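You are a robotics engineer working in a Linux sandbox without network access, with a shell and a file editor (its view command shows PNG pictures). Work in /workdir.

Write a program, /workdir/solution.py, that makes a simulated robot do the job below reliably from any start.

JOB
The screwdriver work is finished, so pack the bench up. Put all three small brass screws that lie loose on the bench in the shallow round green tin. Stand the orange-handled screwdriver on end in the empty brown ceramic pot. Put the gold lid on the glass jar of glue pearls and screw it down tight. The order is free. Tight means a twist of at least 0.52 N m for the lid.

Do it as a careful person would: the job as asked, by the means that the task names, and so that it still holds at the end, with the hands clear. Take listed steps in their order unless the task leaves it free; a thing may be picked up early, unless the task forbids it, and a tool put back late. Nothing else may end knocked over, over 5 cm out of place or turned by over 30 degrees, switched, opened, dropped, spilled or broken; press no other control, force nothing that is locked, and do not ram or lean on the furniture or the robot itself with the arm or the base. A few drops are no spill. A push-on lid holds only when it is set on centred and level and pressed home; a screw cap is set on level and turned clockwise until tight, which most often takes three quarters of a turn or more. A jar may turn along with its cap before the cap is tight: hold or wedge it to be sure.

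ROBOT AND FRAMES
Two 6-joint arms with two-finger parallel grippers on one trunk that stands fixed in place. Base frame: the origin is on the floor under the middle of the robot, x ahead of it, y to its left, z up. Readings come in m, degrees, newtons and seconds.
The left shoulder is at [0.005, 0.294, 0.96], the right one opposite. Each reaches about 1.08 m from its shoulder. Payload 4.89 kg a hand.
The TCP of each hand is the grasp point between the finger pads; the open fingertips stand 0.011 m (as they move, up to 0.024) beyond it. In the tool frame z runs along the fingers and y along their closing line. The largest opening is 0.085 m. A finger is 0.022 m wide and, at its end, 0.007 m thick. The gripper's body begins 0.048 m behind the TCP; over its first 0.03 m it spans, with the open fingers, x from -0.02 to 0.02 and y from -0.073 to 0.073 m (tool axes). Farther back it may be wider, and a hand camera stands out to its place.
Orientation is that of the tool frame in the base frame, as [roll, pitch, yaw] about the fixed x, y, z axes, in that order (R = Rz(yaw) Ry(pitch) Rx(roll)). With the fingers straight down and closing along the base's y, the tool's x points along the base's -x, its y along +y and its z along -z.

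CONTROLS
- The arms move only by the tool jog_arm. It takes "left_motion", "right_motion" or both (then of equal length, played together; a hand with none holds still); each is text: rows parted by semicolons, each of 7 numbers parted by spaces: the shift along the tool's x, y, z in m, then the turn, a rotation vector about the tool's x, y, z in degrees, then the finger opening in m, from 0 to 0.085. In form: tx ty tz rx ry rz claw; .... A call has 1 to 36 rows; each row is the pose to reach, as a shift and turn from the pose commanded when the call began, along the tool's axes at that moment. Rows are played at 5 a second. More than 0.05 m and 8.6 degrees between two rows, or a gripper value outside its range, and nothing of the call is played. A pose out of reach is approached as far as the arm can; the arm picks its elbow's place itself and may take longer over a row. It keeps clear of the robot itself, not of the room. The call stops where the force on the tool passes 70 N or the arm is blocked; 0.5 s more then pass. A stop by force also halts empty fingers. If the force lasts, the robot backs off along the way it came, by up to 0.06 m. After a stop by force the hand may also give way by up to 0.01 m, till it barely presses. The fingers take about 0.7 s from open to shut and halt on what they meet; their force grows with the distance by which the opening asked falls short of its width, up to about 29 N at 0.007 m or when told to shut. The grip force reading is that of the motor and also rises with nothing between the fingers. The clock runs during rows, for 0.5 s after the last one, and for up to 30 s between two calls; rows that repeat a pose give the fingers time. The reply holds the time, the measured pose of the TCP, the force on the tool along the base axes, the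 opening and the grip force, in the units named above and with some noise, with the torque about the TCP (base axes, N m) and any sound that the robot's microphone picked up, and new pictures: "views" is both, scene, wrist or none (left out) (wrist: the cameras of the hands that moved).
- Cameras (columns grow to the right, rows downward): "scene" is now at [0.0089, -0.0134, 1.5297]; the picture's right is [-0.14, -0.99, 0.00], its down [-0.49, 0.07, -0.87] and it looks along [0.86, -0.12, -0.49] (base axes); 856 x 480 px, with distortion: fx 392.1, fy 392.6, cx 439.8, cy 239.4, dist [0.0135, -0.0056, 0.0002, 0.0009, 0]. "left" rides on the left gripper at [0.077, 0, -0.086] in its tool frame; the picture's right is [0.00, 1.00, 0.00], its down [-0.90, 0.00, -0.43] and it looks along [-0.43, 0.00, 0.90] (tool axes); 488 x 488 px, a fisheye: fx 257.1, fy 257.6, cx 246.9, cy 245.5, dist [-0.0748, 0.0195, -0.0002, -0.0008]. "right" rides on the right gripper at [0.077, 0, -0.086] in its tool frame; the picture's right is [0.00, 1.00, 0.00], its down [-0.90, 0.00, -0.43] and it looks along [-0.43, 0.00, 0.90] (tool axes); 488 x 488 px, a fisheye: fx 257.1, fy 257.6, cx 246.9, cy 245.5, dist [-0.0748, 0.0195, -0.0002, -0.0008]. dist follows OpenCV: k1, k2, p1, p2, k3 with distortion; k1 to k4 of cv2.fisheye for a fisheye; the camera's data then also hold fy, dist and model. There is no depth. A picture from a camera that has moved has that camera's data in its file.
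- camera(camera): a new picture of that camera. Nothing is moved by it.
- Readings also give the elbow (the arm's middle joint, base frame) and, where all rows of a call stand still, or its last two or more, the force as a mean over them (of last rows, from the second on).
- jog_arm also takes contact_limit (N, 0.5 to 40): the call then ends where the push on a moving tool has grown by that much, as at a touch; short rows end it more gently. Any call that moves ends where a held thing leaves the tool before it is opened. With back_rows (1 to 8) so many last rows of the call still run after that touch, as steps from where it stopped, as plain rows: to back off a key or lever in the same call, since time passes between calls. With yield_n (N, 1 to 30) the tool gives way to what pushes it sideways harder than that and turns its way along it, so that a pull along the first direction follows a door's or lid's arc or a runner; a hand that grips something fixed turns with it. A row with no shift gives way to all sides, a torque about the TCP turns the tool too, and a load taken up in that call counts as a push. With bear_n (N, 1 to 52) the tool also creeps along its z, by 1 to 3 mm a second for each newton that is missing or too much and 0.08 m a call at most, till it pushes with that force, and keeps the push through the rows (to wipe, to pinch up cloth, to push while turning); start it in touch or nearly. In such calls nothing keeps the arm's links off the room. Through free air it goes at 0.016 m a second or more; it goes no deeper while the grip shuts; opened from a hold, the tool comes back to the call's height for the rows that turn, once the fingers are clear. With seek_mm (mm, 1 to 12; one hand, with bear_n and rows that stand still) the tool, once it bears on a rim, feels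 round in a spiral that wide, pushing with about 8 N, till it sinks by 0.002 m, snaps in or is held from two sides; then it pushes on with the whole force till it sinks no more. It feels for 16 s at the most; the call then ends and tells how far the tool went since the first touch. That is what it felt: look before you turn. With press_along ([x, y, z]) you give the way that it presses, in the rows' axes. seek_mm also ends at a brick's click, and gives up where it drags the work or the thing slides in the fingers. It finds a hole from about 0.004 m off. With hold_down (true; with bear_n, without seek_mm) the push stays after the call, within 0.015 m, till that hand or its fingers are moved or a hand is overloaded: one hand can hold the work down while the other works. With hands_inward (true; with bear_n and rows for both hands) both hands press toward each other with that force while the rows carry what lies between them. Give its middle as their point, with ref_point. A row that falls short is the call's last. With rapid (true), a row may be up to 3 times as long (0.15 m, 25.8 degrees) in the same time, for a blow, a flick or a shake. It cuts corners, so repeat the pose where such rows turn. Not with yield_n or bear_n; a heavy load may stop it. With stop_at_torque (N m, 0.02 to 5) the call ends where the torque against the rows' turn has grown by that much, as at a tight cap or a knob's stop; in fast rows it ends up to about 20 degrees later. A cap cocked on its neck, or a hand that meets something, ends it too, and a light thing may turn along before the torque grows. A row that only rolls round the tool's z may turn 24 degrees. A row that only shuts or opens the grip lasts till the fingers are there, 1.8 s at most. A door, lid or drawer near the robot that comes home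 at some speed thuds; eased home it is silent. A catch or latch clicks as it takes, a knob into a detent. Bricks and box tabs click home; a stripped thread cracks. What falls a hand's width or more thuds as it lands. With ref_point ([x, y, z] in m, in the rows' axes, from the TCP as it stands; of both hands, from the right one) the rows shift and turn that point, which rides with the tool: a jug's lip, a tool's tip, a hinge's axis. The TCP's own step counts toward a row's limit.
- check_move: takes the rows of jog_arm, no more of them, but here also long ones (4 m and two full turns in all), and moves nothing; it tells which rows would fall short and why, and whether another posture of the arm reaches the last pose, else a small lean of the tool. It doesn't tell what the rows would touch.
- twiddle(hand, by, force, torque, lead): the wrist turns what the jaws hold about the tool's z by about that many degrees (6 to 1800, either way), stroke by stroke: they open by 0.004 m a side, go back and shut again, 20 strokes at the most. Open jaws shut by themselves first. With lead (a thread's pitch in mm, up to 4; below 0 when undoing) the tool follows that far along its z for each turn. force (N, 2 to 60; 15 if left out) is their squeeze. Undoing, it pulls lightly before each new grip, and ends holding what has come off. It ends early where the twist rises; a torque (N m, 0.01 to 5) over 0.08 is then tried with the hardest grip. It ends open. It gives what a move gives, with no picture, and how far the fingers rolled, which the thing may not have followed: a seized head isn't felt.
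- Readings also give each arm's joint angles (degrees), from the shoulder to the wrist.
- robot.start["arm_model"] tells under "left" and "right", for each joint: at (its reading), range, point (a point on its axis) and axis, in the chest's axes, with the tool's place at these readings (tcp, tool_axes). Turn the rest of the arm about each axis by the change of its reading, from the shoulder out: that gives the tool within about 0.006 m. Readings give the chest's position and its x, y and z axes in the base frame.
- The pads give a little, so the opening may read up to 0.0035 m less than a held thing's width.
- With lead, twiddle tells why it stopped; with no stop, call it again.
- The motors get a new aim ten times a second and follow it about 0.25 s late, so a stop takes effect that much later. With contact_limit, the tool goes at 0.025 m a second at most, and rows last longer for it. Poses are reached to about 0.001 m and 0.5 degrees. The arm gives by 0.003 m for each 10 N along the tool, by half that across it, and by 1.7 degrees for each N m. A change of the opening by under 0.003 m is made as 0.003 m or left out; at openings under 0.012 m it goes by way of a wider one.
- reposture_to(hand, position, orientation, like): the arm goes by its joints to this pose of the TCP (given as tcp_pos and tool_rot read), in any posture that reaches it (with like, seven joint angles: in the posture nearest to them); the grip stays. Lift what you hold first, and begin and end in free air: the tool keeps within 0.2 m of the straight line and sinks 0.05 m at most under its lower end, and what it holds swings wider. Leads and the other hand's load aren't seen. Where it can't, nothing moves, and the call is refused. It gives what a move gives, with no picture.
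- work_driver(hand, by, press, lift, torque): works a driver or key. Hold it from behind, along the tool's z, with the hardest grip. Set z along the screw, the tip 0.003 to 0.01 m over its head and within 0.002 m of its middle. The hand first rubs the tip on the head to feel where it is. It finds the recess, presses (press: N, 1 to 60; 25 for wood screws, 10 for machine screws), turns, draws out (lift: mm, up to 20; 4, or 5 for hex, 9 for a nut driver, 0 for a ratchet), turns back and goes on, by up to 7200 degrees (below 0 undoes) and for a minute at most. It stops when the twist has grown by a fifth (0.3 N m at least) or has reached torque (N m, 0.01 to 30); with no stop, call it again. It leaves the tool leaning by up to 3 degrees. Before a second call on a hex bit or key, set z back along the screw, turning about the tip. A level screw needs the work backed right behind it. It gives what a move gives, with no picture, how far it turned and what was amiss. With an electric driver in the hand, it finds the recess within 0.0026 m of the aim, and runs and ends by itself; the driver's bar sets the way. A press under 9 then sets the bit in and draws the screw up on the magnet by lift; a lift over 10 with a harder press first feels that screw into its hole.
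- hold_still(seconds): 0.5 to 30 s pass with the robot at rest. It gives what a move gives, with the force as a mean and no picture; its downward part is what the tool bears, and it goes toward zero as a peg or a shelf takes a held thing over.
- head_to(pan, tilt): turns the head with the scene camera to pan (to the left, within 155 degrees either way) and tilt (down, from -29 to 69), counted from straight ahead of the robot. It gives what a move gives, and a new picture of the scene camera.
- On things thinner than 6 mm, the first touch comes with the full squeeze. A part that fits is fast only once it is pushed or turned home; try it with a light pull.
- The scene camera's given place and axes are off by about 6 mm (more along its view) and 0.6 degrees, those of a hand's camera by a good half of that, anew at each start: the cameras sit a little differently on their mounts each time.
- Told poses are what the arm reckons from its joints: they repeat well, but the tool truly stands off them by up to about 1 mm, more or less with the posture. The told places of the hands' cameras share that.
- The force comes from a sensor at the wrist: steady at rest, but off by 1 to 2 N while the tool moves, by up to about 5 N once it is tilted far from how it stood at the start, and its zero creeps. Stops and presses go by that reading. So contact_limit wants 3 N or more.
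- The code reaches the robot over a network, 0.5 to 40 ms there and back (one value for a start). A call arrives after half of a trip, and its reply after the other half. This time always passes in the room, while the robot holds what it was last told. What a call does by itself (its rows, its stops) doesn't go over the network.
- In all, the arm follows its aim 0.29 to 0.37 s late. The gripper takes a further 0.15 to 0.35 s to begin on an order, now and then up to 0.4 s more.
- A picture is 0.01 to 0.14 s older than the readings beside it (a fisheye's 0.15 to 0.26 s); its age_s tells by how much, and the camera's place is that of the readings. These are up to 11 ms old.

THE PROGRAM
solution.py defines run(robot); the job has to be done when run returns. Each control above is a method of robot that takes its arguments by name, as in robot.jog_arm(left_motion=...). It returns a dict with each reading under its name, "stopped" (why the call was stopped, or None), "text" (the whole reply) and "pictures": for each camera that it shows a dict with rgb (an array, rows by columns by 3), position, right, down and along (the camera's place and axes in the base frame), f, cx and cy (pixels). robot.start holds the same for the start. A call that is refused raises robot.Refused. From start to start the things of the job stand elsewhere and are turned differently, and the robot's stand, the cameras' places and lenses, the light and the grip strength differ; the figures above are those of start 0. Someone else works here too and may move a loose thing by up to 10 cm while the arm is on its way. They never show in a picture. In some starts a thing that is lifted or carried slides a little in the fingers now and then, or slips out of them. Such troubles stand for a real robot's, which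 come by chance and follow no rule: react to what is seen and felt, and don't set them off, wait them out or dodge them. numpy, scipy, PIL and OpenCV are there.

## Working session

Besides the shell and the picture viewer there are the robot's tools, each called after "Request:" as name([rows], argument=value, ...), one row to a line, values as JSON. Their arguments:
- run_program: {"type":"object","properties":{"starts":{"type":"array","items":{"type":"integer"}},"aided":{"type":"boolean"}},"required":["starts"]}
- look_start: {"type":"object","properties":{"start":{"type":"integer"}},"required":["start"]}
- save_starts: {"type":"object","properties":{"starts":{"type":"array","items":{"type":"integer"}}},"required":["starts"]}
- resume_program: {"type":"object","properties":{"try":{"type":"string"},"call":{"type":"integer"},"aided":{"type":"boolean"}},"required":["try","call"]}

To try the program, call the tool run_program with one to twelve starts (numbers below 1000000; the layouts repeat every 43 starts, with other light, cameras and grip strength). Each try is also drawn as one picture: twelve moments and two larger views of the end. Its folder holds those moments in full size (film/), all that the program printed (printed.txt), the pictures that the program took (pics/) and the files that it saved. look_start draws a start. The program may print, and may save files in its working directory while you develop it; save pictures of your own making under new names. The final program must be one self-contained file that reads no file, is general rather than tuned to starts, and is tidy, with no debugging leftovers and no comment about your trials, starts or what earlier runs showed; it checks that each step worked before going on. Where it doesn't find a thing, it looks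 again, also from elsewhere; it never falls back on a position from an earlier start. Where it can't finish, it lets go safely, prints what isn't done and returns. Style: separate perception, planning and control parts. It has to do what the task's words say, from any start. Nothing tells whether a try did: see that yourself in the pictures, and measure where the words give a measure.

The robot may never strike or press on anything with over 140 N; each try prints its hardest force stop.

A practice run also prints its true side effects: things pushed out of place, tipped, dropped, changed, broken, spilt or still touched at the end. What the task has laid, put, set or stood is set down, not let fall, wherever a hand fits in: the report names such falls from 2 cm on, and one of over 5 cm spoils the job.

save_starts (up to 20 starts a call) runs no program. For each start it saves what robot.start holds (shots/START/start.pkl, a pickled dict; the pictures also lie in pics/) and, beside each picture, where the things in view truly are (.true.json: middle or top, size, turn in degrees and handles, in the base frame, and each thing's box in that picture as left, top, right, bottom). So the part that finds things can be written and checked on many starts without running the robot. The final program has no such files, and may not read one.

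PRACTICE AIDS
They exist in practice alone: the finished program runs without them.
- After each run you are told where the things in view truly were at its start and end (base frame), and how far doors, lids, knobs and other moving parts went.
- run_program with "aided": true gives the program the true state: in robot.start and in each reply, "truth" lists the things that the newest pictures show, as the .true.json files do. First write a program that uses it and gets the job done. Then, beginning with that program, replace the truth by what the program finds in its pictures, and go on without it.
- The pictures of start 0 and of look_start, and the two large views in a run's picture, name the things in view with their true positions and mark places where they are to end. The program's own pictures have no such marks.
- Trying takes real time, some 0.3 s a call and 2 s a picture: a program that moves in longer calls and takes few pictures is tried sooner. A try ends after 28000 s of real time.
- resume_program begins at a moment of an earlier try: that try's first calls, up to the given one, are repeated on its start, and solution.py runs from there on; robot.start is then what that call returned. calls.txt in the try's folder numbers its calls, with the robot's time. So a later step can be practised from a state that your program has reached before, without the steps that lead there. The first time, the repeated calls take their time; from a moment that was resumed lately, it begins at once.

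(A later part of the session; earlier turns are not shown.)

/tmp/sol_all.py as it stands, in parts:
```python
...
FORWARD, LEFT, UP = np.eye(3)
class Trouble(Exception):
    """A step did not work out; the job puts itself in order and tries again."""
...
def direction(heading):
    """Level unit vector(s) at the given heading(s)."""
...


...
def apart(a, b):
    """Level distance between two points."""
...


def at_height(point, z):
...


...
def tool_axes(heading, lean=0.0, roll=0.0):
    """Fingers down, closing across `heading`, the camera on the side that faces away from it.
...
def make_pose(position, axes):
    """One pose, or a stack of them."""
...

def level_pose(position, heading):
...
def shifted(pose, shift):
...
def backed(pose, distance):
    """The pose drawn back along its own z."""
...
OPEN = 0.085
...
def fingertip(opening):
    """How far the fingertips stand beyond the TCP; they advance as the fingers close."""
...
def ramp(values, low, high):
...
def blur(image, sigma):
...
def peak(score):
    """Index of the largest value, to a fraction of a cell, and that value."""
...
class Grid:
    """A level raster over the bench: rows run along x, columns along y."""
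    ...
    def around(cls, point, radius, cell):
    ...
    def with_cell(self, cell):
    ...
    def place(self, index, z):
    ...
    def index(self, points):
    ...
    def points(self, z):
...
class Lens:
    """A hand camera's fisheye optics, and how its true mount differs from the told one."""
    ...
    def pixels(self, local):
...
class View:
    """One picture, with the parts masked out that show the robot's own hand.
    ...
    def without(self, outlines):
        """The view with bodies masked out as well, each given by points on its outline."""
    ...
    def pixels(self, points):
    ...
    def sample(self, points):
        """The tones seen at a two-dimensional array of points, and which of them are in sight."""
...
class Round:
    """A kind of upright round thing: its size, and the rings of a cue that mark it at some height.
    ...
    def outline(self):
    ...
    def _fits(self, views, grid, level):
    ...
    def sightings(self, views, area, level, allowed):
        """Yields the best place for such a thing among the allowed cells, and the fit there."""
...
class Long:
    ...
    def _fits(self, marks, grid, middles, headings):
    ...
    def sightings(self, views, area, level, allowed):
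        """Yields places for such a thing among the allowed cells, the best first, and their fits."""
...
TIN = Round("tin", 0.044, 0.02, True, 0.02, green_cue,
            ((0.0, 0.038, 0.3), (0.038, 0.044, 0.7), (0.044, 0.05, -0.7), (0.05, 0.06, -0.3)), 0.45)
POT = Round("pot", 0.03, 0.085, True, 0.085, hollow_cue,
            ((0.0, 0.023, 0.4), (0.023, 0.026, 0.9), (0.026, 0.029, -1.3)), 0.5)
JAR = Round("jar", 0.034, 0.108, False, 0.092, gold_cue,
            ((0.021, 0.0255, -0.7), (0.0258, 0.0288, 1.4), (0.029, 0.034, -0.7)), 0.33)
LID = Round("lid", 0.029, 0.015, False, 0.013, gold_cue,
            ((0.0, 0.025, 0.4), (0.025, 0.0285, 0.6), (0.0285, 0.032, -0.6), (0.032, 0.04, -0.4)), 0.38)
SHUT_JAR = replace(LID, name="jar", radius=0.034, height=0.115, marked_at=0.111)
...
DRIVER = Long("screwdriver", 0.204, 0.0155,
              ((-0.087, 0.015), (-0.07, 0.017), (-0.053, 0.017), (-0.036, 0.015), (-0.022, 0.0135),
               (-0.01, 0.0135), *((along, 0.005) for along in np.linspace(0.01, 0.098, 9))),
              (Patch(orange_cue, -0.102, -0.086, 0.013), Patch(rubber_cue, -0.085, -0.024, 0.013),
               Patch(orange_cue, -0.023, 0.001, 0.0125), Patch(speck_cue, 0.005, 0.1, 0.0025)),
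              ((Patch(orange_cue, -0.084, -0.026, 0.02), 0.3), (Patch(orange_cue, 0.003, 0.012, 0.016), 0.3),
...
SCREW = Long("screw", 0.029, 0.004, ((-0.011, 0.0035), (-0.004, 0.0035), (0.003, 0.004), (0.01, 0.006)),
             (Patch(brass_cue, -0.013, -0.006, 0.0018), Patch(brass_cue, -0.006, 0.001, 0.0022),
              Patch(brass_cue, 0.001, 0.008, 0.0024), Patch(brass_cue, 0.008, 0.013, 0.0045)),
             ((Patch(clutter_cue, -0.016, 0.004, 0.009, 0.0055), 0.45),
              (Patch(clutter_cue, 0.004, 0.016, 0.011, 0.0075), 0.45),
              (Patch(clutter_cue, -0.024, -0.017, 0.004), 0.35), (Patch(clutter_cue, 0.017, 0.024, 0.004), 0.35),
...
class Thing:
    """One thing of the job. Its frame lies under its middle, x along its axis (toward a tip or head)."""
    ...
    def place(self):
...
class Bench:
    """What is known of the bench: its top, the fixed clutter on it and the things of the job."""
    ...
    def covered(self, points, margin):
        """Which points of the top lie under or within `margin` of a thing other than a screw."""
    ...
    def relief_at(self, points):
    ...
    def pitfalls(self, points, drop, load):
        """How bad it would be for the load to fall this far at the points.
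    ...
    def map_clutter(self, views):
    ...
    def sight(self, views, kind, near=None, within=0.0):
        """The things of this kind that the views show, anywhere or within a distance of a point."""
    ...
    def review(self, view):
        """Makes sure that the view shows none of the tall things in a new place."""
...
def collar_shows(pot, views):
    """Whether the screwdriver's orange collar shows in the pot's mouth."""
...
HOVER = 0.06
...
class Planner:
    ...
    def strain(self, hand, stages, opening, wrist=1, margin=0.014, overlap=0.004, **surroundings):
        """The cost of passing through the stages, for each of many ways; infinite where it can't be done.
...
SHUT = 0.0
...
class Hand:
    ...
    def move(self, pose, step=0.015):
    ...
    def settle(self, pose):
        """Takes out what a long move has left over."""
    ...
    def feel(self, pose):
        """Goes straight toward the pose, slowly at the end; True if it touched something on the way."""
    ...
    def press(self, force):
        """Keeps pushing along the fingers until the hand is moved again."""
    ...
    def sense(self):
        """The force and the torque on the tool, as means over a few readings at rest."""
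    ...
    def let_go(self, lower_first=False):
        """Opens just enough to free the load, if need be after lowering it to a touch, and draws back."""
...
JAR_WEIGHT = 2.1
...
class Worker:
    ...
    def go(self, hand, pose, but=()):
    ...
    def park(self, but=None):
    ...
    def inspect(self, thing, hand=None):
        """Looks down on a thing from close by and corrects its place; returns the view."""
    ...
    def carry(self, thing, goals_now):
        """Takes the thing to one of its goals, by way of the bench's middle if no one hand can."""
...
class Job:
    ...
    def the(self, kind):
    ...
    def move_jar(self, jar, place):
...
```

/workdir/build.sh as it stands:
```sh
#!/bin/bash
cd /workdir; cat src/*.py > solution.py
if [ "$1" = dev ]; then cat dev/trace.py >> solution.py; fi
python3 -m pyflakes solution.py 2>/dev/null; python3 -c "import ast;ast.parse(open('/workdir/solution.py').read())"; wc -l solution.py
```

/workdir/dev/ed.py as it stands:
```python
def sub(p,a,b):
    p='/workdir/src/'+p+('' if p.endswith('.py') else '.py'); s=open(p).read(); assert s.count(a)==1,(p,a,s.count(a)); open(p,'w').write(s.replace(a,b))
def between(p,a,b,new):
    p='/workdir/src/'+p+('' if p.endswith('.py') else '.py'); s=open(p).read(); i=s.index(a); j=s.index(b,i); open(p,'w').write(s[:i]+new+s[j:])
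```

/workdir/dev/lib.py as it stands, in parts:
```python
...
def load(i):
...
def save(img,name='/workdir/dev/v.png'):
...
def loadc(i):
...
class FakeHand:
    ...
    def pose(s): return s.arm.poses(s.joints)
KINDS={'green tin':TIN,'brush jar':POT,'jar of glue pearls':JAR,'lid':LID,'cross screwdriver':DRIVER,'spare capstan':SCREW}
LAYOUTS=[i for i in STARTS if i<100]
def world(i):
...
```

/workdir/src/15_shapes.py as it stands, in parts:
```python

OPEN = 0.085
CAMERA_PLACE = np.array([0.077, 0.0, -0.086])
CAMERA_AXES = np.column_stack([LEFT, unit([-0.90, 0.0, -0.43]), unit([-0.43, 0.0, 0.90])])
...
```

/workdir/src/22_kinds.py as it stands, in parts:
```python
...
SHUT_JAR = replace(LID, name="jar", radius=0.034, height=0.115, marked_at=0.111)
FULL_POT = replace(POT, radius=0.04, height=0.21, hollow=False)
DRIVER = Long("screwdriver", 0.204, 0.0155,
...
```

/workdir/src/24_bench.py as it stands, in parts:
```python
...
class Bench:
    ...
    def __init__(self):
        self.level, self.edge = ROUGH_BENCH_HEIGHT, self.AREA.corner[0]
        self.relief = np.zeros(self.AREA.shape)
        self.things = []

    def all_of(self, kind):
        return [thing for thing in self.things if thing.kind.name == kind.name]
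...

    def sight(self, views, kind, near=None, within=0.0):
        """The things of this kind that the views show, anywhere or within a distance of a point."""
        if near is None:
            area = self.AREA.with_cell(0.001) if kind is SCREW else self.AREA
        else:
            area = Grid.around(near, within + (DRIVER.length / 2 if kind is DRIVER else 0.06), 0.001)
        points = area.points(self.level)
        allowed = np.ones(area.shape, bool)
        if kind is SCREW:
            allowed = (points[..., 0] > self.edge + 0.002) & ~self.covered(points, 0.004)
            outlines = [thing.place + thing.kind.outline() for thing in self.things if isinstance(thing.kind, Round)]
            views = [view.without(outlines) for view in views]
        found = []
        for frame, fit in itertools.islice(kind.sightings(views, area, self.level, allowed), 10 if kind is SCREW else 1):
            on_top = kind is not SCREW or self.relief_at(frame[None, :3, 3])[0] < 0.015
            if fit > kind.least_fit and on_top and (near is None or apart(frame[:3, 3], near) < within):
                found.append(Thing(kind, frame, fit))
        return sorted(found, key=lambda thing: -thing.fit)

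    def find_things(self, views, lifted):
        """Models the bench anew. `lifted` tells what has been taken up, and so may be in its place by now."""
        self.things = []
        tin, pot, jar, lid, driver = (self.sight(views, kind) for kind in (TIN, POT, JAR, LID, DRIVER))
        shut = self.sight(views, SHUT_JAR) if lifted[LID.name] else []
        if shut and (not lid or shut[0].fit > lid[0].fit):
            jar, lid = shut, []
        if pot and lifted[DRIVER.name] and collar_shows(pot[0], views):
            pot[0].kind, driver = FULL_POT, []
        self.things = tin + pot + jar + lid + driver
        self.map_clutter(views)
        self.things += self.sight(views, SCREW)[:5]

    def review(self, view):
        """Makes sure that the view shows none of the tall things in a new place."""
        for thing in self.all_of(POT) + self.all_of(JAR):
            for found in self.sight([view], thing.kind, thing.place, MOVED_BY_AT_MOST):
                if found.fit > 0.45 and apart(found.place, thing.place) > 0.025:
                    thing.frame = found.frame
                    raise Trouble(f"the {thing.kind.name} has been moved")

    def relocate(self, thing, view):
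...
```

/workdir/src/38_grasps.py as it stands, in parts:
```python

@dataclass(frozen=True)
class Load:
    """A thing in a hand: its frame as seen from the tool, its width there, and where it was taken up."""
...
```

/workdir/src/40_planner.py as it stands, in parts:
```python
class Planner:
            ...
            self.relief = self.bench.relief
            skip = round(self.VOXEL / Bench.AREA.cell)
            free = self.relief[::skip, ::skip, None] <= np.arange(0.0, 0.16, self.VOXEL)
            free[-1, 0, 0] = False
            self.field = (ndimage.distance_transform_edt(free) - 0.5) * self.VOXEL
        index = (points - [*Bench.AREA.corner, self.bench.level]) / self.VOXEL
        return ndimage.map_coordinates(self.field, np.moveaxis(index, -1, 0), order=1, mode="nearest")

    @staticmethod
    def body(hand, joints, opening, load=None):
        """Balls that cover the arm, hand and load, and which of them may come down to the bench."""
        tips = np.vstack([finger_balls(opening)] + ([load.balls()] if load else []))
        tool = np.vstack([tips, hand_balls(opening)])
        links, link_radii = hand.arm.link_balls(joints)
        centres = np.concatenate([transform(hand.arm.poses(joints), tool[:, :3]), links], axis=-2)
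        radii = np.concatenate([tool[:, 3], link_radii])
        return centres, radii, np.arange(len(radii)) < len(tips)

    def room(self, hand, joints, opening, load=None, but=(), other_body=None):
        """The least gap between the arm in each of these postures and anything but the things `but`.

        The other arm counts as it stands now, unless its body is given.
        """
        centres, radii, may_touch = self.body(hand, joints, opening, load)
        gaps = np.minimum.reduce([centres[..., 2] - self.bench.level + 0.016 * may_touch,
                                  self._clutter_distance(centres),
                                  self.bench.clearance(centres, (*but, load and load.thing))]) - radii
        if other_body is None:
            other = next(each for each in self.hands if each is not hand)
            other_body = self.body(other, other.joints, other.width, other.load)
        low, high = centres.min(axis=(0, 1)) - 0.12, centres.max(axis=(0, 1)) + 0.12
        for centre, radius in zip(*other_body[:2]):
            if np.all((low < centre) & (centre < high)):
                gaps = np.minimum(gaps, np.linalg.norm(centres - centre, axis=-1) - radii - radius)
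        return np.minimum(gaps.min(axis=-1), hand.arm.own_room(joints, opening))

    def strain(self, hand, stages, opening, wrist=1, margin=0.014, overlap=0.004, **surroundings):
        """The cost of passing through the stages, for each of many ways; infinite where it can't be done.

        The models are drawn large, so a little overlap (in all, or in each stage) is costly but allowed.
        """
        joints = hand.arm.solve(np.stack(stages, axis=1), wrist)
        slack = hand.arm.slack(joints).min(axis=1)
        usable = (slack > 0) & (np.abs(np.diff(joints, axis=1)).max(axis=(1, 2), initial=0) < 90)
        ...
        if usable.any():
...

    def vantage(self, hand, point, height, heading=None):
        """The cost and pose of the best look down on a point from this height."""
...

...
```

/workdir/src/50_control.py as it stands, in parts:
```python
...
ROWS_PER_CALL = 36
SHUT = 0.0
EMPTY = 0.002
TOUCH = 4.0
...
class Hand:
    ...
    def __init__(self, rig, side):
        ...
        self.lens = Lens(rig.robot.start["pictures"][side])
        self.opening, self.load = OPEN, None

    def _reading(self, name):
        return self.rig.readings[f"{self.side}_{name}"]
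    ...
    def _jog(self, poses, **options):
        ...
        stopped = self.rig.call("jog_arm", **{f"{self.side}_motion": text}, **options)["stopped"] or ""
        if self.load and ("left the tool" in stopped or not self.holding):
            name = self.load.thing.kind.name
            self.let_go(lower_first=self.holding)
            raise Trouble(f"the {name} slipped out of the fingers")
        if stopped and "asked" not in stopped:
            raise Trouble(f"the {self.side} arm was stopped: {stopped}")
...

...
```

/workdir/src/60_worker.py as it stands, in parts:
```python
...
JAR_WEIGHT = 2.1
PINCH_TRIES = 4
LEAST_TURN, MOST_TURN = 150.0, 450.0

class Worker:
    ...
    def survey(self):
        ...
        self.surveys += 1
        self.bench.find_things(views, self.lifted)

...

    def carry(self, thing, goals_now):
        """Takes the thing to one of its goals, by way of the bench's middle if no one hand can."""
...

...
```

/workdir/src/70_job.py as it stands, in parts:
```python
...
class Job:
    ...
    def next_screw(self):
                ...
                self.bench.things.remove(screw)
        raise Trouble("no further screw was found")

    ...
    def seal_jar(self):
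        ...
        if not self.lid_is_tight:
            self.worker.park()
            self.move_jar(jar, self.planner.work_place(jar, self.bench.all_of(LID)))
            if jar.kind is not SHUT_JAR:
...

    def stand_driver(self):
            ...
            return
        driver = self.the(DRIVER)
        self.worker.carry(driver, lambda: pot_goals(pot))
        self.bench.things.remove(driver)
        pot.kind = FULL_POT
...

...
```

```bash
cd /workdir && cat > /tmp/u1.py <<'E'
exec(open('/workdir/dev/lib.py').read())
def runviews(run):
    D=pickle.load(open(f'/workdir/runs/{run}/log.pkl','rb')); out=[]; L={}
    for n,side,r,R in D['log']:
        if side=='scene': out.append(None); continue
        p=r['pictures'][side]
        if side not in L: L[side]=Lens(p); L[side].mount=D['mounts'][side]
        v=View(p,L[side],R[side+'_width']); v.rgb=p['rgb']; v.truth=r.get('truth',[]); out.append(v)
    return D,out
E
cat > /tmp/u2.py <<'E'
exec(open('/tmp/u1.py').read())
D,V=runviews('026_start20'); P=np.array([0.696,-0.247,0.949]); ims=[]
for k in range(11,40):
    v=V[k]; t=[t for t in v.truth if t['name']=='spare capstan' and apart(t['centre'],P)<0.004]
    if not t or not v.sample(P[None,None])[1][0,0]: continue
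    x,y=v.pixels(P).round().astype(int); d=np.linalg.norm(v.pose[:3,3]-P)
    if d>0.36: continue
    im=np.pad(v.rgb,((30,30),(30,30),(0,0)))[y:y+60,x:x+60]; im=cv2.resize(im,None,fx=4,fy=4,interpolation=cv2.INTER_CUBIC)
    cv2.putText(im,str(k),(3,15),0,0.5,(255,0,0),1); ims.append(im); print(k,round(d,2),t[0]['centre'],t[0]['tilt'],t[0].get('size'))
ims=(ims+[ims[0]*0]*10)[:10]
save(np.vstack([np.hstack(ims[:5]),np.hstack(ims[5:])]))
E
OMP_NUM_THREADS=1 python3 /tmp/u2.py
```

```text
15 0.34 [0.696, -0.247, 0.949] 88 [0.029, 0.01, 0.011]
17 0.26 [0.696, -0.247, 0.949] 88 [0.029, 0.01, 0.011]
19 0.34 [0.696, -0.247, 0.949] 88 [0.029, 0.01, 0.011]
20 0.23 [0.696, -0.247, 0.949] 88 [0.029, 0.01, 0.011]
21 0.25 [0.696, -0.247, 0.949] 88 [0.029, 0.01, 0.011]
22 0.18 [0.696, -0.247, 0.949] 88 [0.029, 0.01, 0.011]
23 0.23 [0.696, -0.247, 0.949] 88 [0.029, 0.01, 0.011]
25 0.17 [0.696, -0.247, 0.949] 88 [0.029, 0.01, 0.011]
28 0.19 [0.696, -0.247, 0.949] 88 [0.029, 0.01, 0.011]
36 0.28 [0.696, -0.247, 0.949] 88 [0.029, 0.01, 0.011]
37 0.32 [0.696, -0.247, 0.949] 88 [0.029, 0.01, 0.011]
38 0.29 [0.696, -0.247, 0.949] 88 [0.029, 0.01, 0.011]
39 0.23 [0.696, -0.247, 0.949] 88 [0.029, 0.01, 0.011]
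```

View /workdir/dev/v.png

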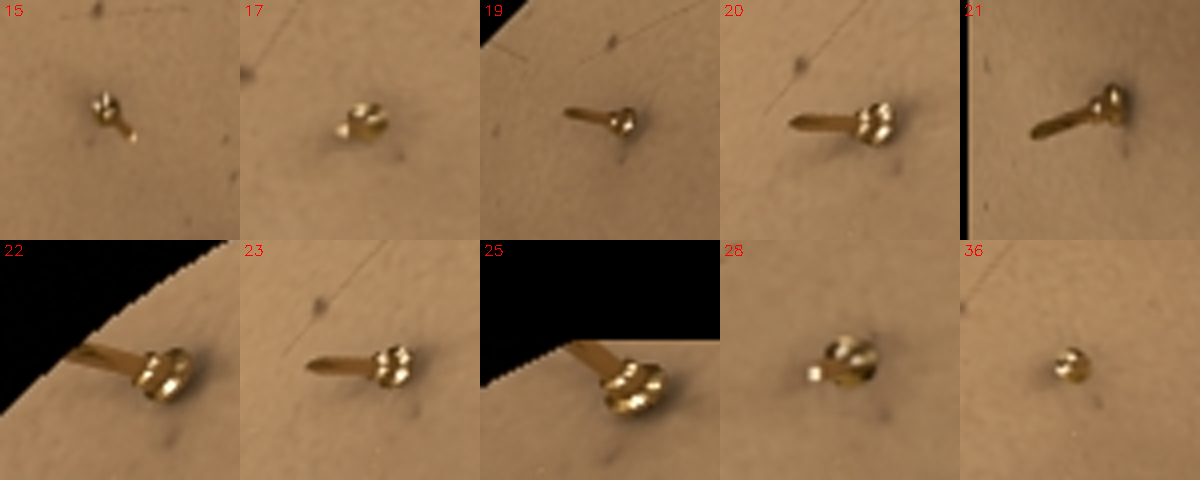

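```bash
cd /workdir && cat > /tmp/u3.py <<'E'
exec(open('/tmp/u1.py').read())
def surveys(run):
    out=[]; cur=None
    for l in open(f'/workdir/runs/{run}/trace.txt'):
        if l.startswith('survey'): cur=[]
        elif 'camera' in l and cur is not None: cur.append(int(l.split()[-1]))
        elif l.startswith('find_things') and cur: out.append(cur); cur=None
    return out
KS=[Round("screw",0.006,0.029,False,m,brass_cue,b,0.0) for m,b in ((0.005,((0.0,0.005,1.0),(0.008,0.016,-1.0))),(0.005,((0.0,0.004,1.0),(0.008,0.016,-2.0))))]
def test(name,V,level,edge,relief,truth):
    B=Bench(); B.level,B.edge,B.relief=level,edge,relief
    for t in truth:
        if t['name'] in KINDS: B.things.append(Thing(KINDS[t['name']],level_pose(at_height(t['centre'],B.level),t['yaw'])))
    area=B.AREA.with_cell(0.001); pts=area.points(level)
    allowed=(pts[...,0]>edge+0.002)&~B.covered(pts,0.004)&(B.relief_at(pts)==0)
    for t in truth:
        if t['name']=='spare capstan' and t['centre'][2]<0.946: allowed&=np.linalg.norm((pts-t['centre'])[...,:2],axis=-1)>0.025
    outl=[t.place+t.kind.outline() for t in B.things if isinstance(t.kind,Round)]; V=[v.without(outl) for v in V]
    txt=name
    for K in KS:
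        F=K._fits(V,area,level)*allowed; txt+=' |'
        for _ in range(2):
            i,f=peak(F); p=area.place(i,level); txt+=' (%.3f %.3f) %.2f'%(p[0]-edge,p[1],f); F=F*(np.linalg.norm(pts-p,axis=-1)>0.02)
    print(txt,flush=True)
if sys.argv[1]=='a':
    D,V=runviews('026_start20')
    for s in surveys('026_start20'):
        tr={(t['name'],round(t['centre'][0],2),round(t['centre'][1],2)):t for k in s for t in V[k].truth}
        test('r20 %d true %.3f'%(s[0],0.696-D['edge']),[V[k] for k in s],D['level'],D['edge'],D['relief'],list(tr.values()))
for i in LAYOUTS[(sys.argv[1]=='a')::2]:
    sc,V,tr,off,z=loadc(i); B,_,_=world(i); test(str(i),V,B.level,B.edge,B.relief,[t for v in tr.values() for t in v])
E
(OMP_NUM_THREADS=1 timeout 550 python3 /tmp/u3.py a > /tmp/o0 2>&1 & OMP_NUM_THREADS=1 timeout 550 python3 /tmp/u3.py b > /tmp/o1 2>&1; wait); cat /tmp/o0 /tmp/o1
```

```text
r20 0 true 0.120 | (0.187 0.362) 0.78 (0.370 0.279) 0.70 | (0.187 0.361) 0.88 (0.370 0.280) 0.67
r20 11 true 0.120 | (0.121 -0.246) 0.93 (0.187 0.363) 0.69 | (0.120 -0.246) 0.94 (0.187 0.362) 0.77
r20 30 true 0.120 | (0.120 -0.245) 0.86 (0.187 0.362) 0.77 | (0.121 -0.245) 0.87 (0.188 0.361) 0.85
r20 41 true 0.120 | (0.120 -0.246) 0.89 (0.187 0.362) 0.65 | (0.120 -0.246) 0.90 (0.187 0.362) 0.73
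r20 52 true 0.120 | (0.120 -0.246) 0.87 (0.369 0.280) 0.70 | (0.120 -0.246) 0.88 (0.187 0.362) 0.75
r20 63 true 0.120 | (0.121 -0.246) 0.91 (0.187 0.362) 0.68 | (0.120 -0.246) 0.94 (0.187 0.362) 0.77
r20 77 true 0.120 | (0.120 -0.246) 0.83 (0.188 0.361) 0.63 | (0.120 -0.246) 0.83 (0.188 0.361) 0.72
r20 92 true 0.120 | (0.120 -0.246) 0.85 (0.186 0.362) 0.63 | (0.120 -0.246) 0.87 (0.187 0.362) 0.69
r20 103 true 0.120 | (0.120 -0.246) 0.87 (0.187 0.362) 0.67 | (0.120 -0.245) 0.89 (0.187 0.362) 0.76
r20 114 true 0.120 | (0.120 -0.246) 0.90 (0.187 0.362) 0.62 | (0.120 -0.245) 0.92 (0.187 0.362) 0.69
1 | (0.180 0.313) 0.83 (0.003 -0.323) 0.77 | (0.180 0.312) 0.93 (0.003 -0.324) 0.86
3 | (0.180 0.314) 0.92 (0.283 0.534) 0.69 | (0.180 0.313) 0.98 (0.317 0.432) 0.73
5 | (0.180 0.260) 0.90 (0.003 0.032) 0.70 | (0.180 0.261) 0.97 (0.440 0.059) 0.68
8 | (0.008 -0.191) 0.90 (0.179 0.311) 0.85 | (0.179 0.311) 0.92 (0.003 -0.696) 0.82
11 | (0.178 0.310) 0.88 (0.484 -0.038) 0.71 | (0.178 0.310) 0.96 (0.279 0.539) 0.73
14 | (0.181 0.262) 0.84 (0.441 0.060) 0.80 | (0.181 0.262) 0.93 (0.314 0.377) 0.80
16 | (0.182 0.361) 0.91 (0.003 -0.703) 0.76 | (0.182 0.361) 0.98 (0.003 -0.704) 0.80
18 | (0.180 0.263) 0.92 (0.445 0.058) 0.79 | (0.181 0.263) 0.98 (0.318 0.377) 0.85
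21 | (0.188 0.312) 0.91 (0.291 0.537) 0.76 | (0.189 0.312) 0.98 (0.291 0.538) 0.80
23 | (0.177 0.310) 0.76 (0.480 -0.583) 0.69 | (0.177 0.309) 0.85 (0.480 -0.583) 0.72
27 | (0.178 0.310) 0.87 (0.003 -0.299) 0.83 | (0.178 0.310) 0.93 (0.280 0.537) 0.84
29 | (0.186 0.310) 0.77 (0.352 0.066) 0.66 | (0.186 0.310) 0.83 (0.372 -0.553) 0.62
0 | (0.181 0.360) 0.89 (0.406 0.271) 0.70 | (0.181 0.359) 0.96 (0.259 0.213) 0.55
2 | (0.003 -0.432) 0.87 (0.442 0.059) 0.79 | (0.179 0.262) 0.85 (0.006 -0.463) 0.78
4 | (0.180 0.260) 0.82 (0.436 0.056) 0.81 | (0.180 0.260) 0.88 (0.436 0.056) 0.76
7 | (0.181 0.262) 0.81 (0.442 0.057) 0.81 | (0.182 0.262) 0.89 (0.442 0.057) 0.77
10 | (0.349 0.060) 0.71 (0.481 -0.583) 0.67 | (0.481 -0.583) 0.71 (0.349 0.059) 0.62
12 | (0.182 0.312) 0.87 (0.349 0.046) 0.68 | (0.182 0.312) 0.96 (0.283 0.532) 0.64
15 | (0.010 0.160) 0.85 (0.484 -0.588) 0.78 | (0.010 0.159) 0.93 (0.484 -0.588) 0.80
17 | (0.177 0.312) 0.87 (0.350 -0.564) 0.68 | (0.177 0.312) 0.96 (0.004 -0.700) 0.73
20 | (0.181 0.362) 0.82 (0.325 -0.510) 0.72 | (0.181 0.362) 0.86 (0.435 0.072) 0.61
22 | (0.182 0.309) 0.83 (0.479 -0.588) 0.80 | (0.182 0.310) 1.01 (0.479 -0.588) 0.83
25 | (0.182 0.312) 0.75 (0.317 0.430) 0.73 | (0.318 0.430) 0.90 (0.182 0.312) 0.84
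28 | (0.179 0.312) 0.75 (0.005 0.030) 0.67 | (0.179 0.312) 0.81 (0.313 0.430) 0.71
```

```bash
cd /workdir && python3 - <<'E'
s=open('/tmp/u3.py').read()
s=s.replace(s[s.index('KS=['):s.index('def test')],'''def fits(V,area,level,mode):
    if mode==0:
        return np.min([Round("screw",0.006,0.029,False,m,c,((0.0,r,1.0),(0.008,0.016,-1.0)),0.0)._fits(V,area,level) for m,c,r in ((0.005,brass_cue,0.005),(0.022,speck_cue,0.002))],axis=0)
    if mode==1:
        return Round("screw",0.006,0.029,False,0.022,speck_cue,((0.0,0.002,1.0),(0.006,0.016,-1.0)),0.0)._fits(V,area,level)
    return Round("screw",0.006,0.029,False,0.018,brass_cue,((0.0,0.002,1.0),(0.006,0.016,-1.0)),0.0)._fits(V,area,level)
KS=[0,1,2]
''').replace('K._fits(V,area,level)','fits(V,area,level,K)').replace("for s in surveys('026_start20'):","for s in surveys('026_start20')[:6]:")
open('/tmp/u4.py','w').write(s)
E
(OMP_NUM_THREADS=1 timeout 550 python3 /tmp/u4.py a > /tmp/o0 2>&1 & OMP_NUM_THREADS=1 timeout 550 python3 /tmp/u4.py b > /tmp/o1 2>&1; wait); cat /tmp/o0 /tmp/o1
```

```text
r20 0 true 0.120 | (0.367 0.280) 0.51 (0.183 0.363) 0.47 | (0.006 0.546) 1.02 (0.007 -0.708) 0.96 | (0.006 0.548) 1.02 (0.280 0.536) 0.87
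r20 11 true 0.120 | (0.121 -0.248) 0.85 (0.363 0.271) 0.49 | (0.478 0.439) 0.99 (0.129 0.038) 0.93 | (0.120 -0.247) 0.90 (0.008 -0.590) 0.84
r20 30 true 0.120 | (0.120 -0.248) 0.68 (0.185 0.361) 0.55 | (0.369 0.364) 0.89 (0.464 0.380) 0.86 | (0.120 -0.249) 0.85 (0.009 -0.673) 0.81
r20 41 true 0.120 | (0.120 -0.248) 0.75 (0.373 0.276) 0.46 | (0.120 -0.250) 0.87 (0.003 -0.711) 0.85 | (0.120 -0.249) 0.86 (0.441 -0.522) 0.81
r20 52 true 0.120 | (0.120 -0.248) 0.70 (0.367 0.281) 0.49 | (0.005 0.546) 0.98 (0.006 -0.700) 0.94 | (0.006 0.546) 0.97 (0.280 0.501) 0.87
r20 63 true 0.120 | (0.121 -0.248) 0.82 (0.363 0.270) 0.48 | (0.476 0.438) 1.00 (0.129 0.038) 0.99 | (0.120 -0.246) 0.89 (0.008 -0.588) 0.88
1 | (0.219 0.185) 0.61 (0.178 0.316) 0.49 | (0.245 0.169) 1.08 (0.018 -0.277) 0.97 | (0.247 0.168) 1.15 (0.014 -0.283) 1.09
3 | (0.338 -0.526) 0.61 (0.332 -0.565) 0.60 | (0.273 0.529) 0.96 (0.012 -0.702) 0.94 | (0.271 0.334) 0.94 (0.008 -0.703) 0.87
5 | (0.339 -0.545) 0.62 (0.178 0.257) 0.59 | (0.219 -0.118) 1.07 (0.006 -0.700) 0.95 | (0.403 -0.629) 0.96 (0.004 -0.699) 0.87
8 | (0.338 -0.486) 0.67 (0.010 -0.192) 0.63 | (0.018 -0.181) 1.07 (0.011 -0.243) 0.97 | (0.017 -0.184) 1.13 (0.011 -0.689) 1.06
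11 | (0.338 -0.487) 0.63 (0.330 -0.526) 0.62 | (0.012 -0.681) 0.98 (0.457 -0.583) 0.89 | (0.009 -0.683) 1.07 (0.133 0.132) 0.93
14 | (0.328 -0.542) 0.52 (0.314 -0.504) 0.52 | (0.017 0.051) 1.08 (0.403 -0.646) 0.97 | (0.016 0.051) 1.12 (0.306 0.377) 0.98
16 | (0.182 0.364) 0.65 (0.419 -0.524) 0.52 | (0.012 -0.694) 0.97 (0.275 0.535) 0.95 | (0.009 -0.696) 1.05 (0.187 -0.340) 0.86
18 | (0.338 -0.545) 0.66 (0.331 -0.505) 0.66 | (0.335 -0.508) 0.81 (0.274 0.486) 0.79 | (0.308 0.377) 0.97 (0.419 -0.628) 0.84
21 | (0.490 -0.544) 0.55 (0.162 0.279) 0.53 | (0.215 0.135) 1.00 (0.282 0.527) 0.93 | (0.284 0.527) 0.94 (0.284 0.480) 0.85
23 | (0.176 0.314) 0.48 (0.335 0.129) 0.46 | (0.267 0.522) 0.87 (0.210 0.012) 0.82 | (0.202 0.023) 1.05 (0.006 0.327) 0.90
27 | (0.336 -0.525) 0.56 (0.179 0.314) 0.49 | (0.012 -0.696) 0.95 (0.271 0.528) 0.94 | (0.009 -0.698) 1.08 (0.010 -0.295) 1.01
29 | (0.339 0.128) 0.46 (0.186 0.314) 0.45 | (0.019 0.159) 0.96 (0.016 -0.457) 0.92 | (0.017 0.161) 0.99 (0.017 -0.406) 0.86
0 | (0.180 0.362) 0.65 (0.262 0.208) 0.46 | (0.273 0.526) 0.95 (0.261 0.201) 0.90 | (0.009 -0.690) 1.00 (0.255 0.221) 0.82
2 | (0.009 -0.465) 0.55 (0.339 -0.581) 0.52 | (0.414 -0.623) 0.92 (0.013 -0.683) 0.90 | (0.415 -0.627) 0.97 (0.011 -0.687) 0.93
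4 | (0.191 0.008) 0.74 (0.326 -0.540) 0.54 | (0.188 0.010) 1.01 (0.273 0.481) 0.81 | (0.188 0.010) 1.00 (0.401 -0.643) 0.88
7 | (0.325 -0.546) 0.61 (0.323 -0.507) 0.55 | (0.011 -0.680) 0.90 (0.398 -0.627) 0.88 | (0.008 -0.682) 0.85 (0.365 -0.519) 0.85
10 | (0.328 -0.525) 0.52 (0.483 -0.545) 0.47 | (0.178 0.302) 0.98 (0.271 0.523) 0.97 | (0.037 -0.040) 0.78 (0.012 -0.699) 0.78
12 | (0.181 0.316) 0.50 (0.416 -0.603) 0.40 | (0.118 0.088) 1.20 (0.116 0.111) 1.14 | (0.009 -0.691) 0.95 (0.118 0.089) 0.84
15 | (0.177 0.251) 0.48 (0.314 -0.600) 0.46 | (0.019 0.155) 1.08 (0.015 -0.455) 0.90 | (0.017 0.162) 1.03 (0.017 -0.167) 0.87
17 | (0.343 -0.486) 0.58 (0.340 -0.526) 0.52 | (0.014 -0.692) 1.04 (0.269 0.535) 0.87 | (0.012 -0.694) 1.04 (0.010 0.368) 0.82
20 | (0.182 0.364) 0.63 (0.329 -0.511) 0.57 | (0.274 0.537) 0.97 (0.113 0.033) 0.96 | (0.214 0.219) 0.97 (0.009 -0.698) 0.85
22 | (0.181 0.312) 0.68 (0.336 -0.489) 0.61 | (0.179 0.315) 1.19 (0.455 -0.586) 0.86 | (0.181 0.315) 1.22 (0.008 -0.683) 1.03
25 | (0.182 0.314) 0.70 (0.328 -0.529) 0.53 | (0.181 0.319) 1.15 (0.274 0.525) 0.84 | (0.182 0.317) 1.15 (0.009 -0.700) 0.92
28 | (0.180 0.316) 0.45 (0.310 -0.598) 0.44 | (0.012 -0.168) 0.98 (0.014 -0.103) 0.90 | (0.013 0.028) 0.89 (0.011 -0.427) 0.86
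```

```bash
cd /workdir && cat > /tmp/e1.py <<'E'
exec(open('/workdir/dev/ed.py').read())
sub('22_kinds','''FULL_POT = replace(''','''STANDING_SCREW = Round("screw", 0.006, 0.029, False, 0.005, brass_cue, ((0.0, 0.005, 1.0), (0.008, 0.016, -1.0)), 0.6)
FULL_POT = replace(''')
between('24_bench','    def sight(','    def review(','''    def sight(self, views, kind, near=None, within=0.0):
        """The things of this kind that the views show, anywhere or within a distance of a point."""
        small = kind.name == SCREW.name
        if near is None:
            area = self.AREA.with_cell(0.001) if small else self.AREA
        else:
            area = Grid.around(near, within + (DRIVER.length / 2 if kind is DRIVER else 0.06), 0.001)
        points = area.points(self.level)
        allowed = np.ones(area.shape, bool)
        if small:
            allowed = (points[..., 0] > self.edge + 0.002) & ~self.covered(points, 0.004)
            outlines = [thing.place + thing.kind.outline() for thing in self.things if isinstance(thing.kind, Round)]
            views = [view.without(outlines) for view in views]
        if kind is STANDING_SCREW:
            allowed &= (points[..., 0] > self.edge + 0.012) & (np.linalg.norm((points - near)[..., :2], axis=-1) < within)
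        found = []
        for frame, fit in itertools.islice(kind.sightings(views, area, self.level, allowed), 10 if small else 1):
            on_top = not small or self.relief_at(frame[None, :3, 3])[0] < 0.015
            if fit > kind.least_fit and on_top and (near is None or apart(frame[:3, 3], near) < within):
                found.append(Thing(kind, frame, fit))
        return sorted(found, key=lambda thing: -thing.fit)

    def find_things(self, views, lifted, slips):
        """Models the bench anew.

        What has been `lifted` may be in its place by now; near the `slips`, a screw may have landed on its head.
        """
        self.things = []
        tin, pot, jar, lid, driver = (self.sight(views, kind) for kind in (TIN, POT, JAR, LID, DRIVER))
        shut = self.sight(views, SHUT_JAR) if lifted[LID.name] else []
        if shut and (not lid or shut[0].fit > lid[0].fit):
            jar, lid = shut, []
        if pot and lifted[DRIVER.name] and collar_shows(pot[0], views):
            pot[0].kind, driver = FULL_POT, []
        self.things = tin + pot + jar + lid + driver
        self.map_clutter(views)
        screws = self.sight(views, SCREW)[:5]
        self.things += screws
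        suspects = slips if all(screw.doubtful for screw in screws) else []
        self.standing = [screw for place in suspects for screw in self.sight(views, STANDING_SCREW, place, 0.1)]

''')
sub('24_bench','''        self.things = []

    def all_of''','''        self.things, self.standing = [], []

    def all_of''')
sub('38_grasps','''@dataclass(frozen=True)
class Capping:''','''class SeatSearch:
    """The odds of where the jar's neck lies, as offsets from where it was seen."""

    def __init__(self):
        self.offsets = Grid.around((0.0, 0.0), 0.007, 0.0005).points(0.0)
        self.odds = np.exp(-np.sum(self.offsets ** 2, axis=-1) / (2 * 0.0025 ** 2))

    def likeliest(self):
        return self.offsets[np.unravel_index(np.argmax(blur(self.odds, 1.5)), self.odds.shape)]

    def missed(self, offset, hint):
        """Takes in that the lid landed on the rim at this offset, and a hint on which side the neck lies."""
        ways = self.offsets - at_height(offset, 0.0)
        distances = np.linalg.norm(ways, axis=-1) + 1e-4
        self.odds *= np.exp(2.0 * ways @ hint / (np.linalg.norm(hint) + 0.01) / distances)
        self.odds *= (0.15 + 0.85 * ramp(distances, 0.001, 0.0018)) / self.odds.max()


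@dataclass(frozen=True)
class Capping:''')
sub('40_planner','''    def vantage(self''','''    def nudge(self, screw):
        """The best hand for tipping a standing screw over with shut fingers, and its poses before and after."""
        headings = np.arange(0.0, 360.0, 20.0)
        push = direction(headings + 90.0)
        over = make_pose(screw.place + (fingertip(SHUT) + 0.014) * UP, tool_axes(headings))
        before, after = shifted(over, -0.022 * push), shifted(over, 0.005 * push)
        costs = self.bench.pitfalls(screw.place + 0.04 * push, 0.05, screw) + np.array(
            [self.strain(hand, [backed(before, HOVER), before, after], SHUT) for hand in self.hands])
        if not np.isfinite(costs).any():
            raise Trouble("no hand can tip the standing screw over")
        side, number = np.unravel_index(np.argmin(costs), costs.shape)
        return self.hands[side], before[number], after[number]

    def vantage(self''')
sub('50_control','SHUT = 0.0\n','')
sub('15_shapes','OPEN = 0.085\n','OPEN, SHUT = 0.085, 0.0\n')
sub('50_control','''        self.opening, self.load = OPEN, None
''','''        self.opening, self.load = OPEN, None
        self.slips = []  # the places where a screw left the fingers
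''')
sub('50_control','''        if self.load and ("left the tool" in stopped or not self.holding):
            name = self.load.thing.kind.name
            self.let_go(lower_first=self.holding)
            raise Trouble(f"the {name} slipped out of the fingers")
''','''        if self.load:
            kind = self.load.thing.kind
            slid = kind is not SCREW and self.width < self.load.width - 0.003
            if "left the tool" in stopped or slid or not self.holding:
                self.slips += [self.pose[:3, 3]] * (kind is SCREW)
                self.let_go(lower_first=self.holding)
                raise Trouble(f"the {kind.name} slipped in the fingers")
''')
sub('60_worker','self.bench.find_things(views, self.lifted)','self.bench.find_things(views, self.lifted, [place for hand in self.hands for place in hand.slips])')
between('60_worker','''    @staticmethod
    def seat_lid(''','    def carry(','''    @staticmethod
    def seat_lid(hand, pose):
        """Feels the lid onto the neck, where it proves its seat by taking up the jar's weight.

        While it lands on the rim instead, the torque tells on which side the neck lies.
        """
        search = SeatSearch()
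        for _ in range(SEAT_TRIES):
            above = shifted(pose, search.likeliest() + 0.015 * UP)
            hand.move(above)
            hand.settle(above)
            free_force, free_torque = hand.sense()
            if not hand.feel(shifted(above, -0.028 * UP)):
                break
            hand.press(max(SEATING_PUSH + free_force[2], 1.0))
            landed, toward_neck = hand.pose, np.cross(UP, hand.sense()[1] - free_torque)
            hand.move(shifted(landed, 0.0045 * UP))
            if free_force[2] - hand.sense()[0][2] > 0.6 * JAR_WEIGHT and hand.feel(shifted(landed, -0.004 * UP)):
                return
            search.missed((landed - pose)[:3, 3], toward_neck)
        hand.move(shifted(pose, 0.015 * UP))
        raise Trouble("the lid does not find its seat on the jar")

    def topple(self, screw):
        """Tips over a screw that stands on its head."""
        hand, before, after = self.planner.nudge(screw)
        self.park(but=hand)
        hand.opening = SHUT
        self.go(hand, backed(before, HOVER))
        if not hand.feel(before):
            hand.feel(after)
        hand.move(backed(hand.pose, HOVER))

''')
sub('60_worker','PINCH_TRIES = 4\n','SEATING_PUSH = 5.0\nPINCH_TRIES, SEAT_TRIES = 4, 12\n')
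sub('70_job','''        raise Trouble("no further screw was found")''','''        for screw in self.bench.standing:
            self.worker.topple(screw)
        raise Trouble("no further screw was found lying on the bench")''')
sub('70_job','''            self.worker.park()
            self.move_jar(jar, self.planner.work_place''','''            self.worker.inspect(jar)
            self.worker.park()
            self.move_jar(jar, self.planner.work_place''')
sub('70_job','''        driver = self.the(DRIVER)
''','''        driver = self.the(DRIVER)
        self.worker.inspect(pot)
''')
E
python3 /tmp/e1.py; ./build.sh dev; cat /tmp/s1.py; OMP_NUM_THREADS=1 python3 /tmp/s1.py 2>&1 | tail -50
```

```text
2090 solution.py
import glob,re,numpy as np,ast
rows=[]
for f in sorted(glob.glob('/workdir/runs/02[2-9]_*/trace.txt')):
    L=open(f).read().split('\n'); ev=[]
    for l in L:
        m=re.match(r'    \d+ \d+s . jog 8 bh \(([-\d.]+) ([-\d.]+) ([-\d.]+)',l)
        if m: ev.append(('land',np.array([float(x) for x in m.groups()])))
        elif l.startswith('  -> [['): ev.append(('sense',np.array(ast.literal_eval(l[5:]))))
    tries=[]
    for i,e in enumerate(ev):
        if e[0]=='land' and i+2<len(ev)+0 and ev[i-1][0]=='sense' and ev[i+1][0]=='sense': tries.append((e[1],ev[i-1][1],ev[i+1][1],ev[i+2][1]))
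    if not tries: continue
    ok=[t for t in tries if t[0][2]<0.1235]
    if not ok: continue
    seat=ok[-1][0]
    for p,free,on,after in tries:
        if p[2]<0.124: print(f.split('/')[-2],'SEAT z %.4f'%p[2],'lift dF %.1f'%(free[0][2]-after[0][2])); continue
        d=on-free; true=(seat-p)[:2]*1e3
        def ang(L):
            T=d[1]+np.cross([0,0,-L],d[0]); h=np.cross([0,0,1],T)[:2]
            return (np.degrees(np.arctan2(h[1],h[0])-np.arctan2(true[1],true[0]))+180)%360-180, np.linalg.norm(h)
        print(f.split('/')[-2],'off',true.round(1),'z %.4f'%p[2],'dF',d[0].round(1),' '.join('%5.0f(%.2f)'%ang(L) for L in (0,0.07,0.14)),'lift dF %.1f'%(free[0][2]-after[0][2]))
022_start5 SEAT z 0.1204 lift dF 1.5
022_start6 SEAT z 0.1215 lift dF 2.2
022_start9 off [-0.6 -3.4] z 0.1307 dF [ 0.2 -0.2  4.4]   -51(0.10)   -39(0.10)   -25(0.10) lift dF 0.1
022_start9 off [ 0.3 -2.4] z 0.1303 dF [-0.2 -0.1  4.4]    64(0.06)    50(0.05)    30(0.05) lift dF -0.2
022_start9 off [-1.4 -1.5] z 0.1303 dF [0.5 0.3 4.5]    -2(0.14)     3(0.10)    15(0.07) lift dF -0.4
022_start9 SEAT z 0.1225 lift dF 1.9
024_start28 SEAT z 0.1216 lift dF 0.2
024_start28 off [-1.3 -2.4] z 0.1241 dF [0.4 0.  3.2]    -5(0.22)     1(0.20)     8(0.19) lift dF 0.6
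024_start28 SEAT z 0.1194 lift dF 2.2
025_start14 off [ 2.2 -0.8] z 0.1283 dF [-0.6  0.3  5.1]   -18(0.16)   -20(0.12)   -26(0.07) lift dF 0.4
025_start14 SEAT z 0.1199 lift dF 1.0
025_start17 SEAT z 0.1204 lift dF 2.7
025_start21 off [-2.9 -0.9] z 0.1303 dF [-0.1 -0.1  3.8]   -36(0.03)   -24(0.04)   -17(0.05) lift dF -0.2
025_start21 off [-0.7 -1.5] z 0.1305 dF [-0.2  0.5  4.2]    40(0.20)    38(0.16)    34(0.12) lift dF -0.5
025_start21 off [-0.9  0.4] z 0.1301 dF [0.2 0.2 3.2]    87(0.04)   106(0.03)   147(0.02) lift dF 0.2
025_start21 off [0.1 2. ] z 0.1303 dF [ 0.  -0.5  4.8]   -16(0.19)   -20(0.16)   -27(0.13) lift dF -0.4
025_start21 SEAT z 0.1218 lift dF 1.6
025_start5 off [-1.6 -0.6] z 0.1290 dF [0.4 0.2 4.2]   -21(0.11)   -30(0.09)   -45(0.07) lift dF -0.2
025_start5 SEAT z 0.1210 lift dF 1.4
026_start10 SEAT z 0.1208 lift dF 2.2
026_start11 SEAT z 0.1214 lift dF 2.2
026_start13 SEAT z 0.1220 lift dF 2.3
026_start15 off [-2.6  0.3] z 0.1297 dF [-0.4 -0.2  3.8]   -15(0.05)     4(0.07)    14(0.10) lift dF 0.5
026_start15 SEAT z 0.1224 lift dF -0.4
026_start15 off [-1.1 -1.9] z 0.1286 dF [-0.3  0.3  4.1]    10(0.09)   -10(0.08)   -30(0.08) lift dF -0.3
026_start15 SEAT z 0.1212 lift dF 1.8
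026_start16 off [-1.9  1.2] z 0.1286 dF [-0.  -0.1  3.5]     0(0.09)     4(0.10)     7(0.10) lift dF 0.3
026_start16 SEAT z 0.1203 lift dF 1.4
026_start18 off [ 0.2 -2. ] z 0.1293 dF [0.  0.2 3.7]    -2(0.14)    -0(0.13)     2(0.11) lift dF 0.8
026_start18 SEAT z 0.1210 lift dF 1.2
026_start19 off [-3.4 -1.7] z 0.1297 dF [0.8 1.  5. ]    17(0.28)    14(0.19)     4(0.10) lift dF -0.3
026_start19 SEAT z 0.1213 lift dF 1.3
026_start19 SEAT z 0.1215 lift dF 0.4
026_start20 off [-2.4 -2.5] z 0.1285 dF [ 0.2 -0.5  2.4]   -67(0.09)   -44(0.06)    -8(0.06) lift dF -0.1
026_start20 off [-0.4 -2.5] z 0.1281 dF [0.5 0.  2.3]   -59(0.11)   -51(0.08)   -31(0.05) lift dF 0.1
026_start20 off [ 1.3 -2.2] z 0.1284 dF [-1.3 -0.2  2.8]    75(0.26)    80(0.17)    94(0.08) lift dF -0.9
026_start20 off [-0.2 -2.6] z 0.1274 dF [ 0.3 -0.3  1.9]   -98(0.09)   -88(0.07)   -70(0.05) lift dF -0.9
026_start20 off [ 1.9 -3.2] z 0.1283 dF [-1.2 -0.5  1.9]    84(0.22)    85(0.13)    93(0.04) lift dF -0.1
026_start20 off [-0.1 -4.1] z 0.1273 dF [-0.1 -0.2  2.4]   -65(0.08)   -61(0.09)   -59(0.10) lift dF -0.3
026_start20 off [ 1.6 -3. ] z 0.1272 dF [1.2 1.3 2.5]    12(0.17)    51(0.19)    74(0.28) lift dF -0.6
026_start20 off [ 0.3 -1.8] z 0.1258 dF [1.  0.4 2.5]   -59(0.09)   -15(0.03)    83(0.06) lift dF -0.5
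026_start20 off [ 1.7 -0.5] z 0.1280 dF [1.5 0.7 1.5]  -142(0.11)    55(0.01)    41(0.13) lift dF 0.4
026_start20 off [3.1 0.5] z 0.1285 dF [-0.1 -0.1  1.8]    17(0.07)    14(0.06)    10(0.06) lift dF 0.5
026_start20 off [-2.3 -1. ] z 0.1289 dF [0.7 0.4 2.4]     2(0.19)    -2(0.13)   -11(0.08) lift dF -0.1
026_start20 SEAT z 0.1205 lift dF 2.3
026_start22 off [-0.8 -2.6] z 0.1291 dF [-0.1  0.2  3.9]   -31(0.13)   -39(0.13)   -48(0.13) lift dF 0.4
026_start22 off [ 0.6 -1.5] z 0.1290 dF [0.2 0.2 2.4]   -10(0.05)     8(0.04)    30(0.04) lift dF 1.4
026_start22 SEAT z 0.1210 lift dF -0.4
026_start7 SEAT z 0.1230 lift dF 2.4
026_start8 SEAT z 0.1216 lift dF 1.9
```

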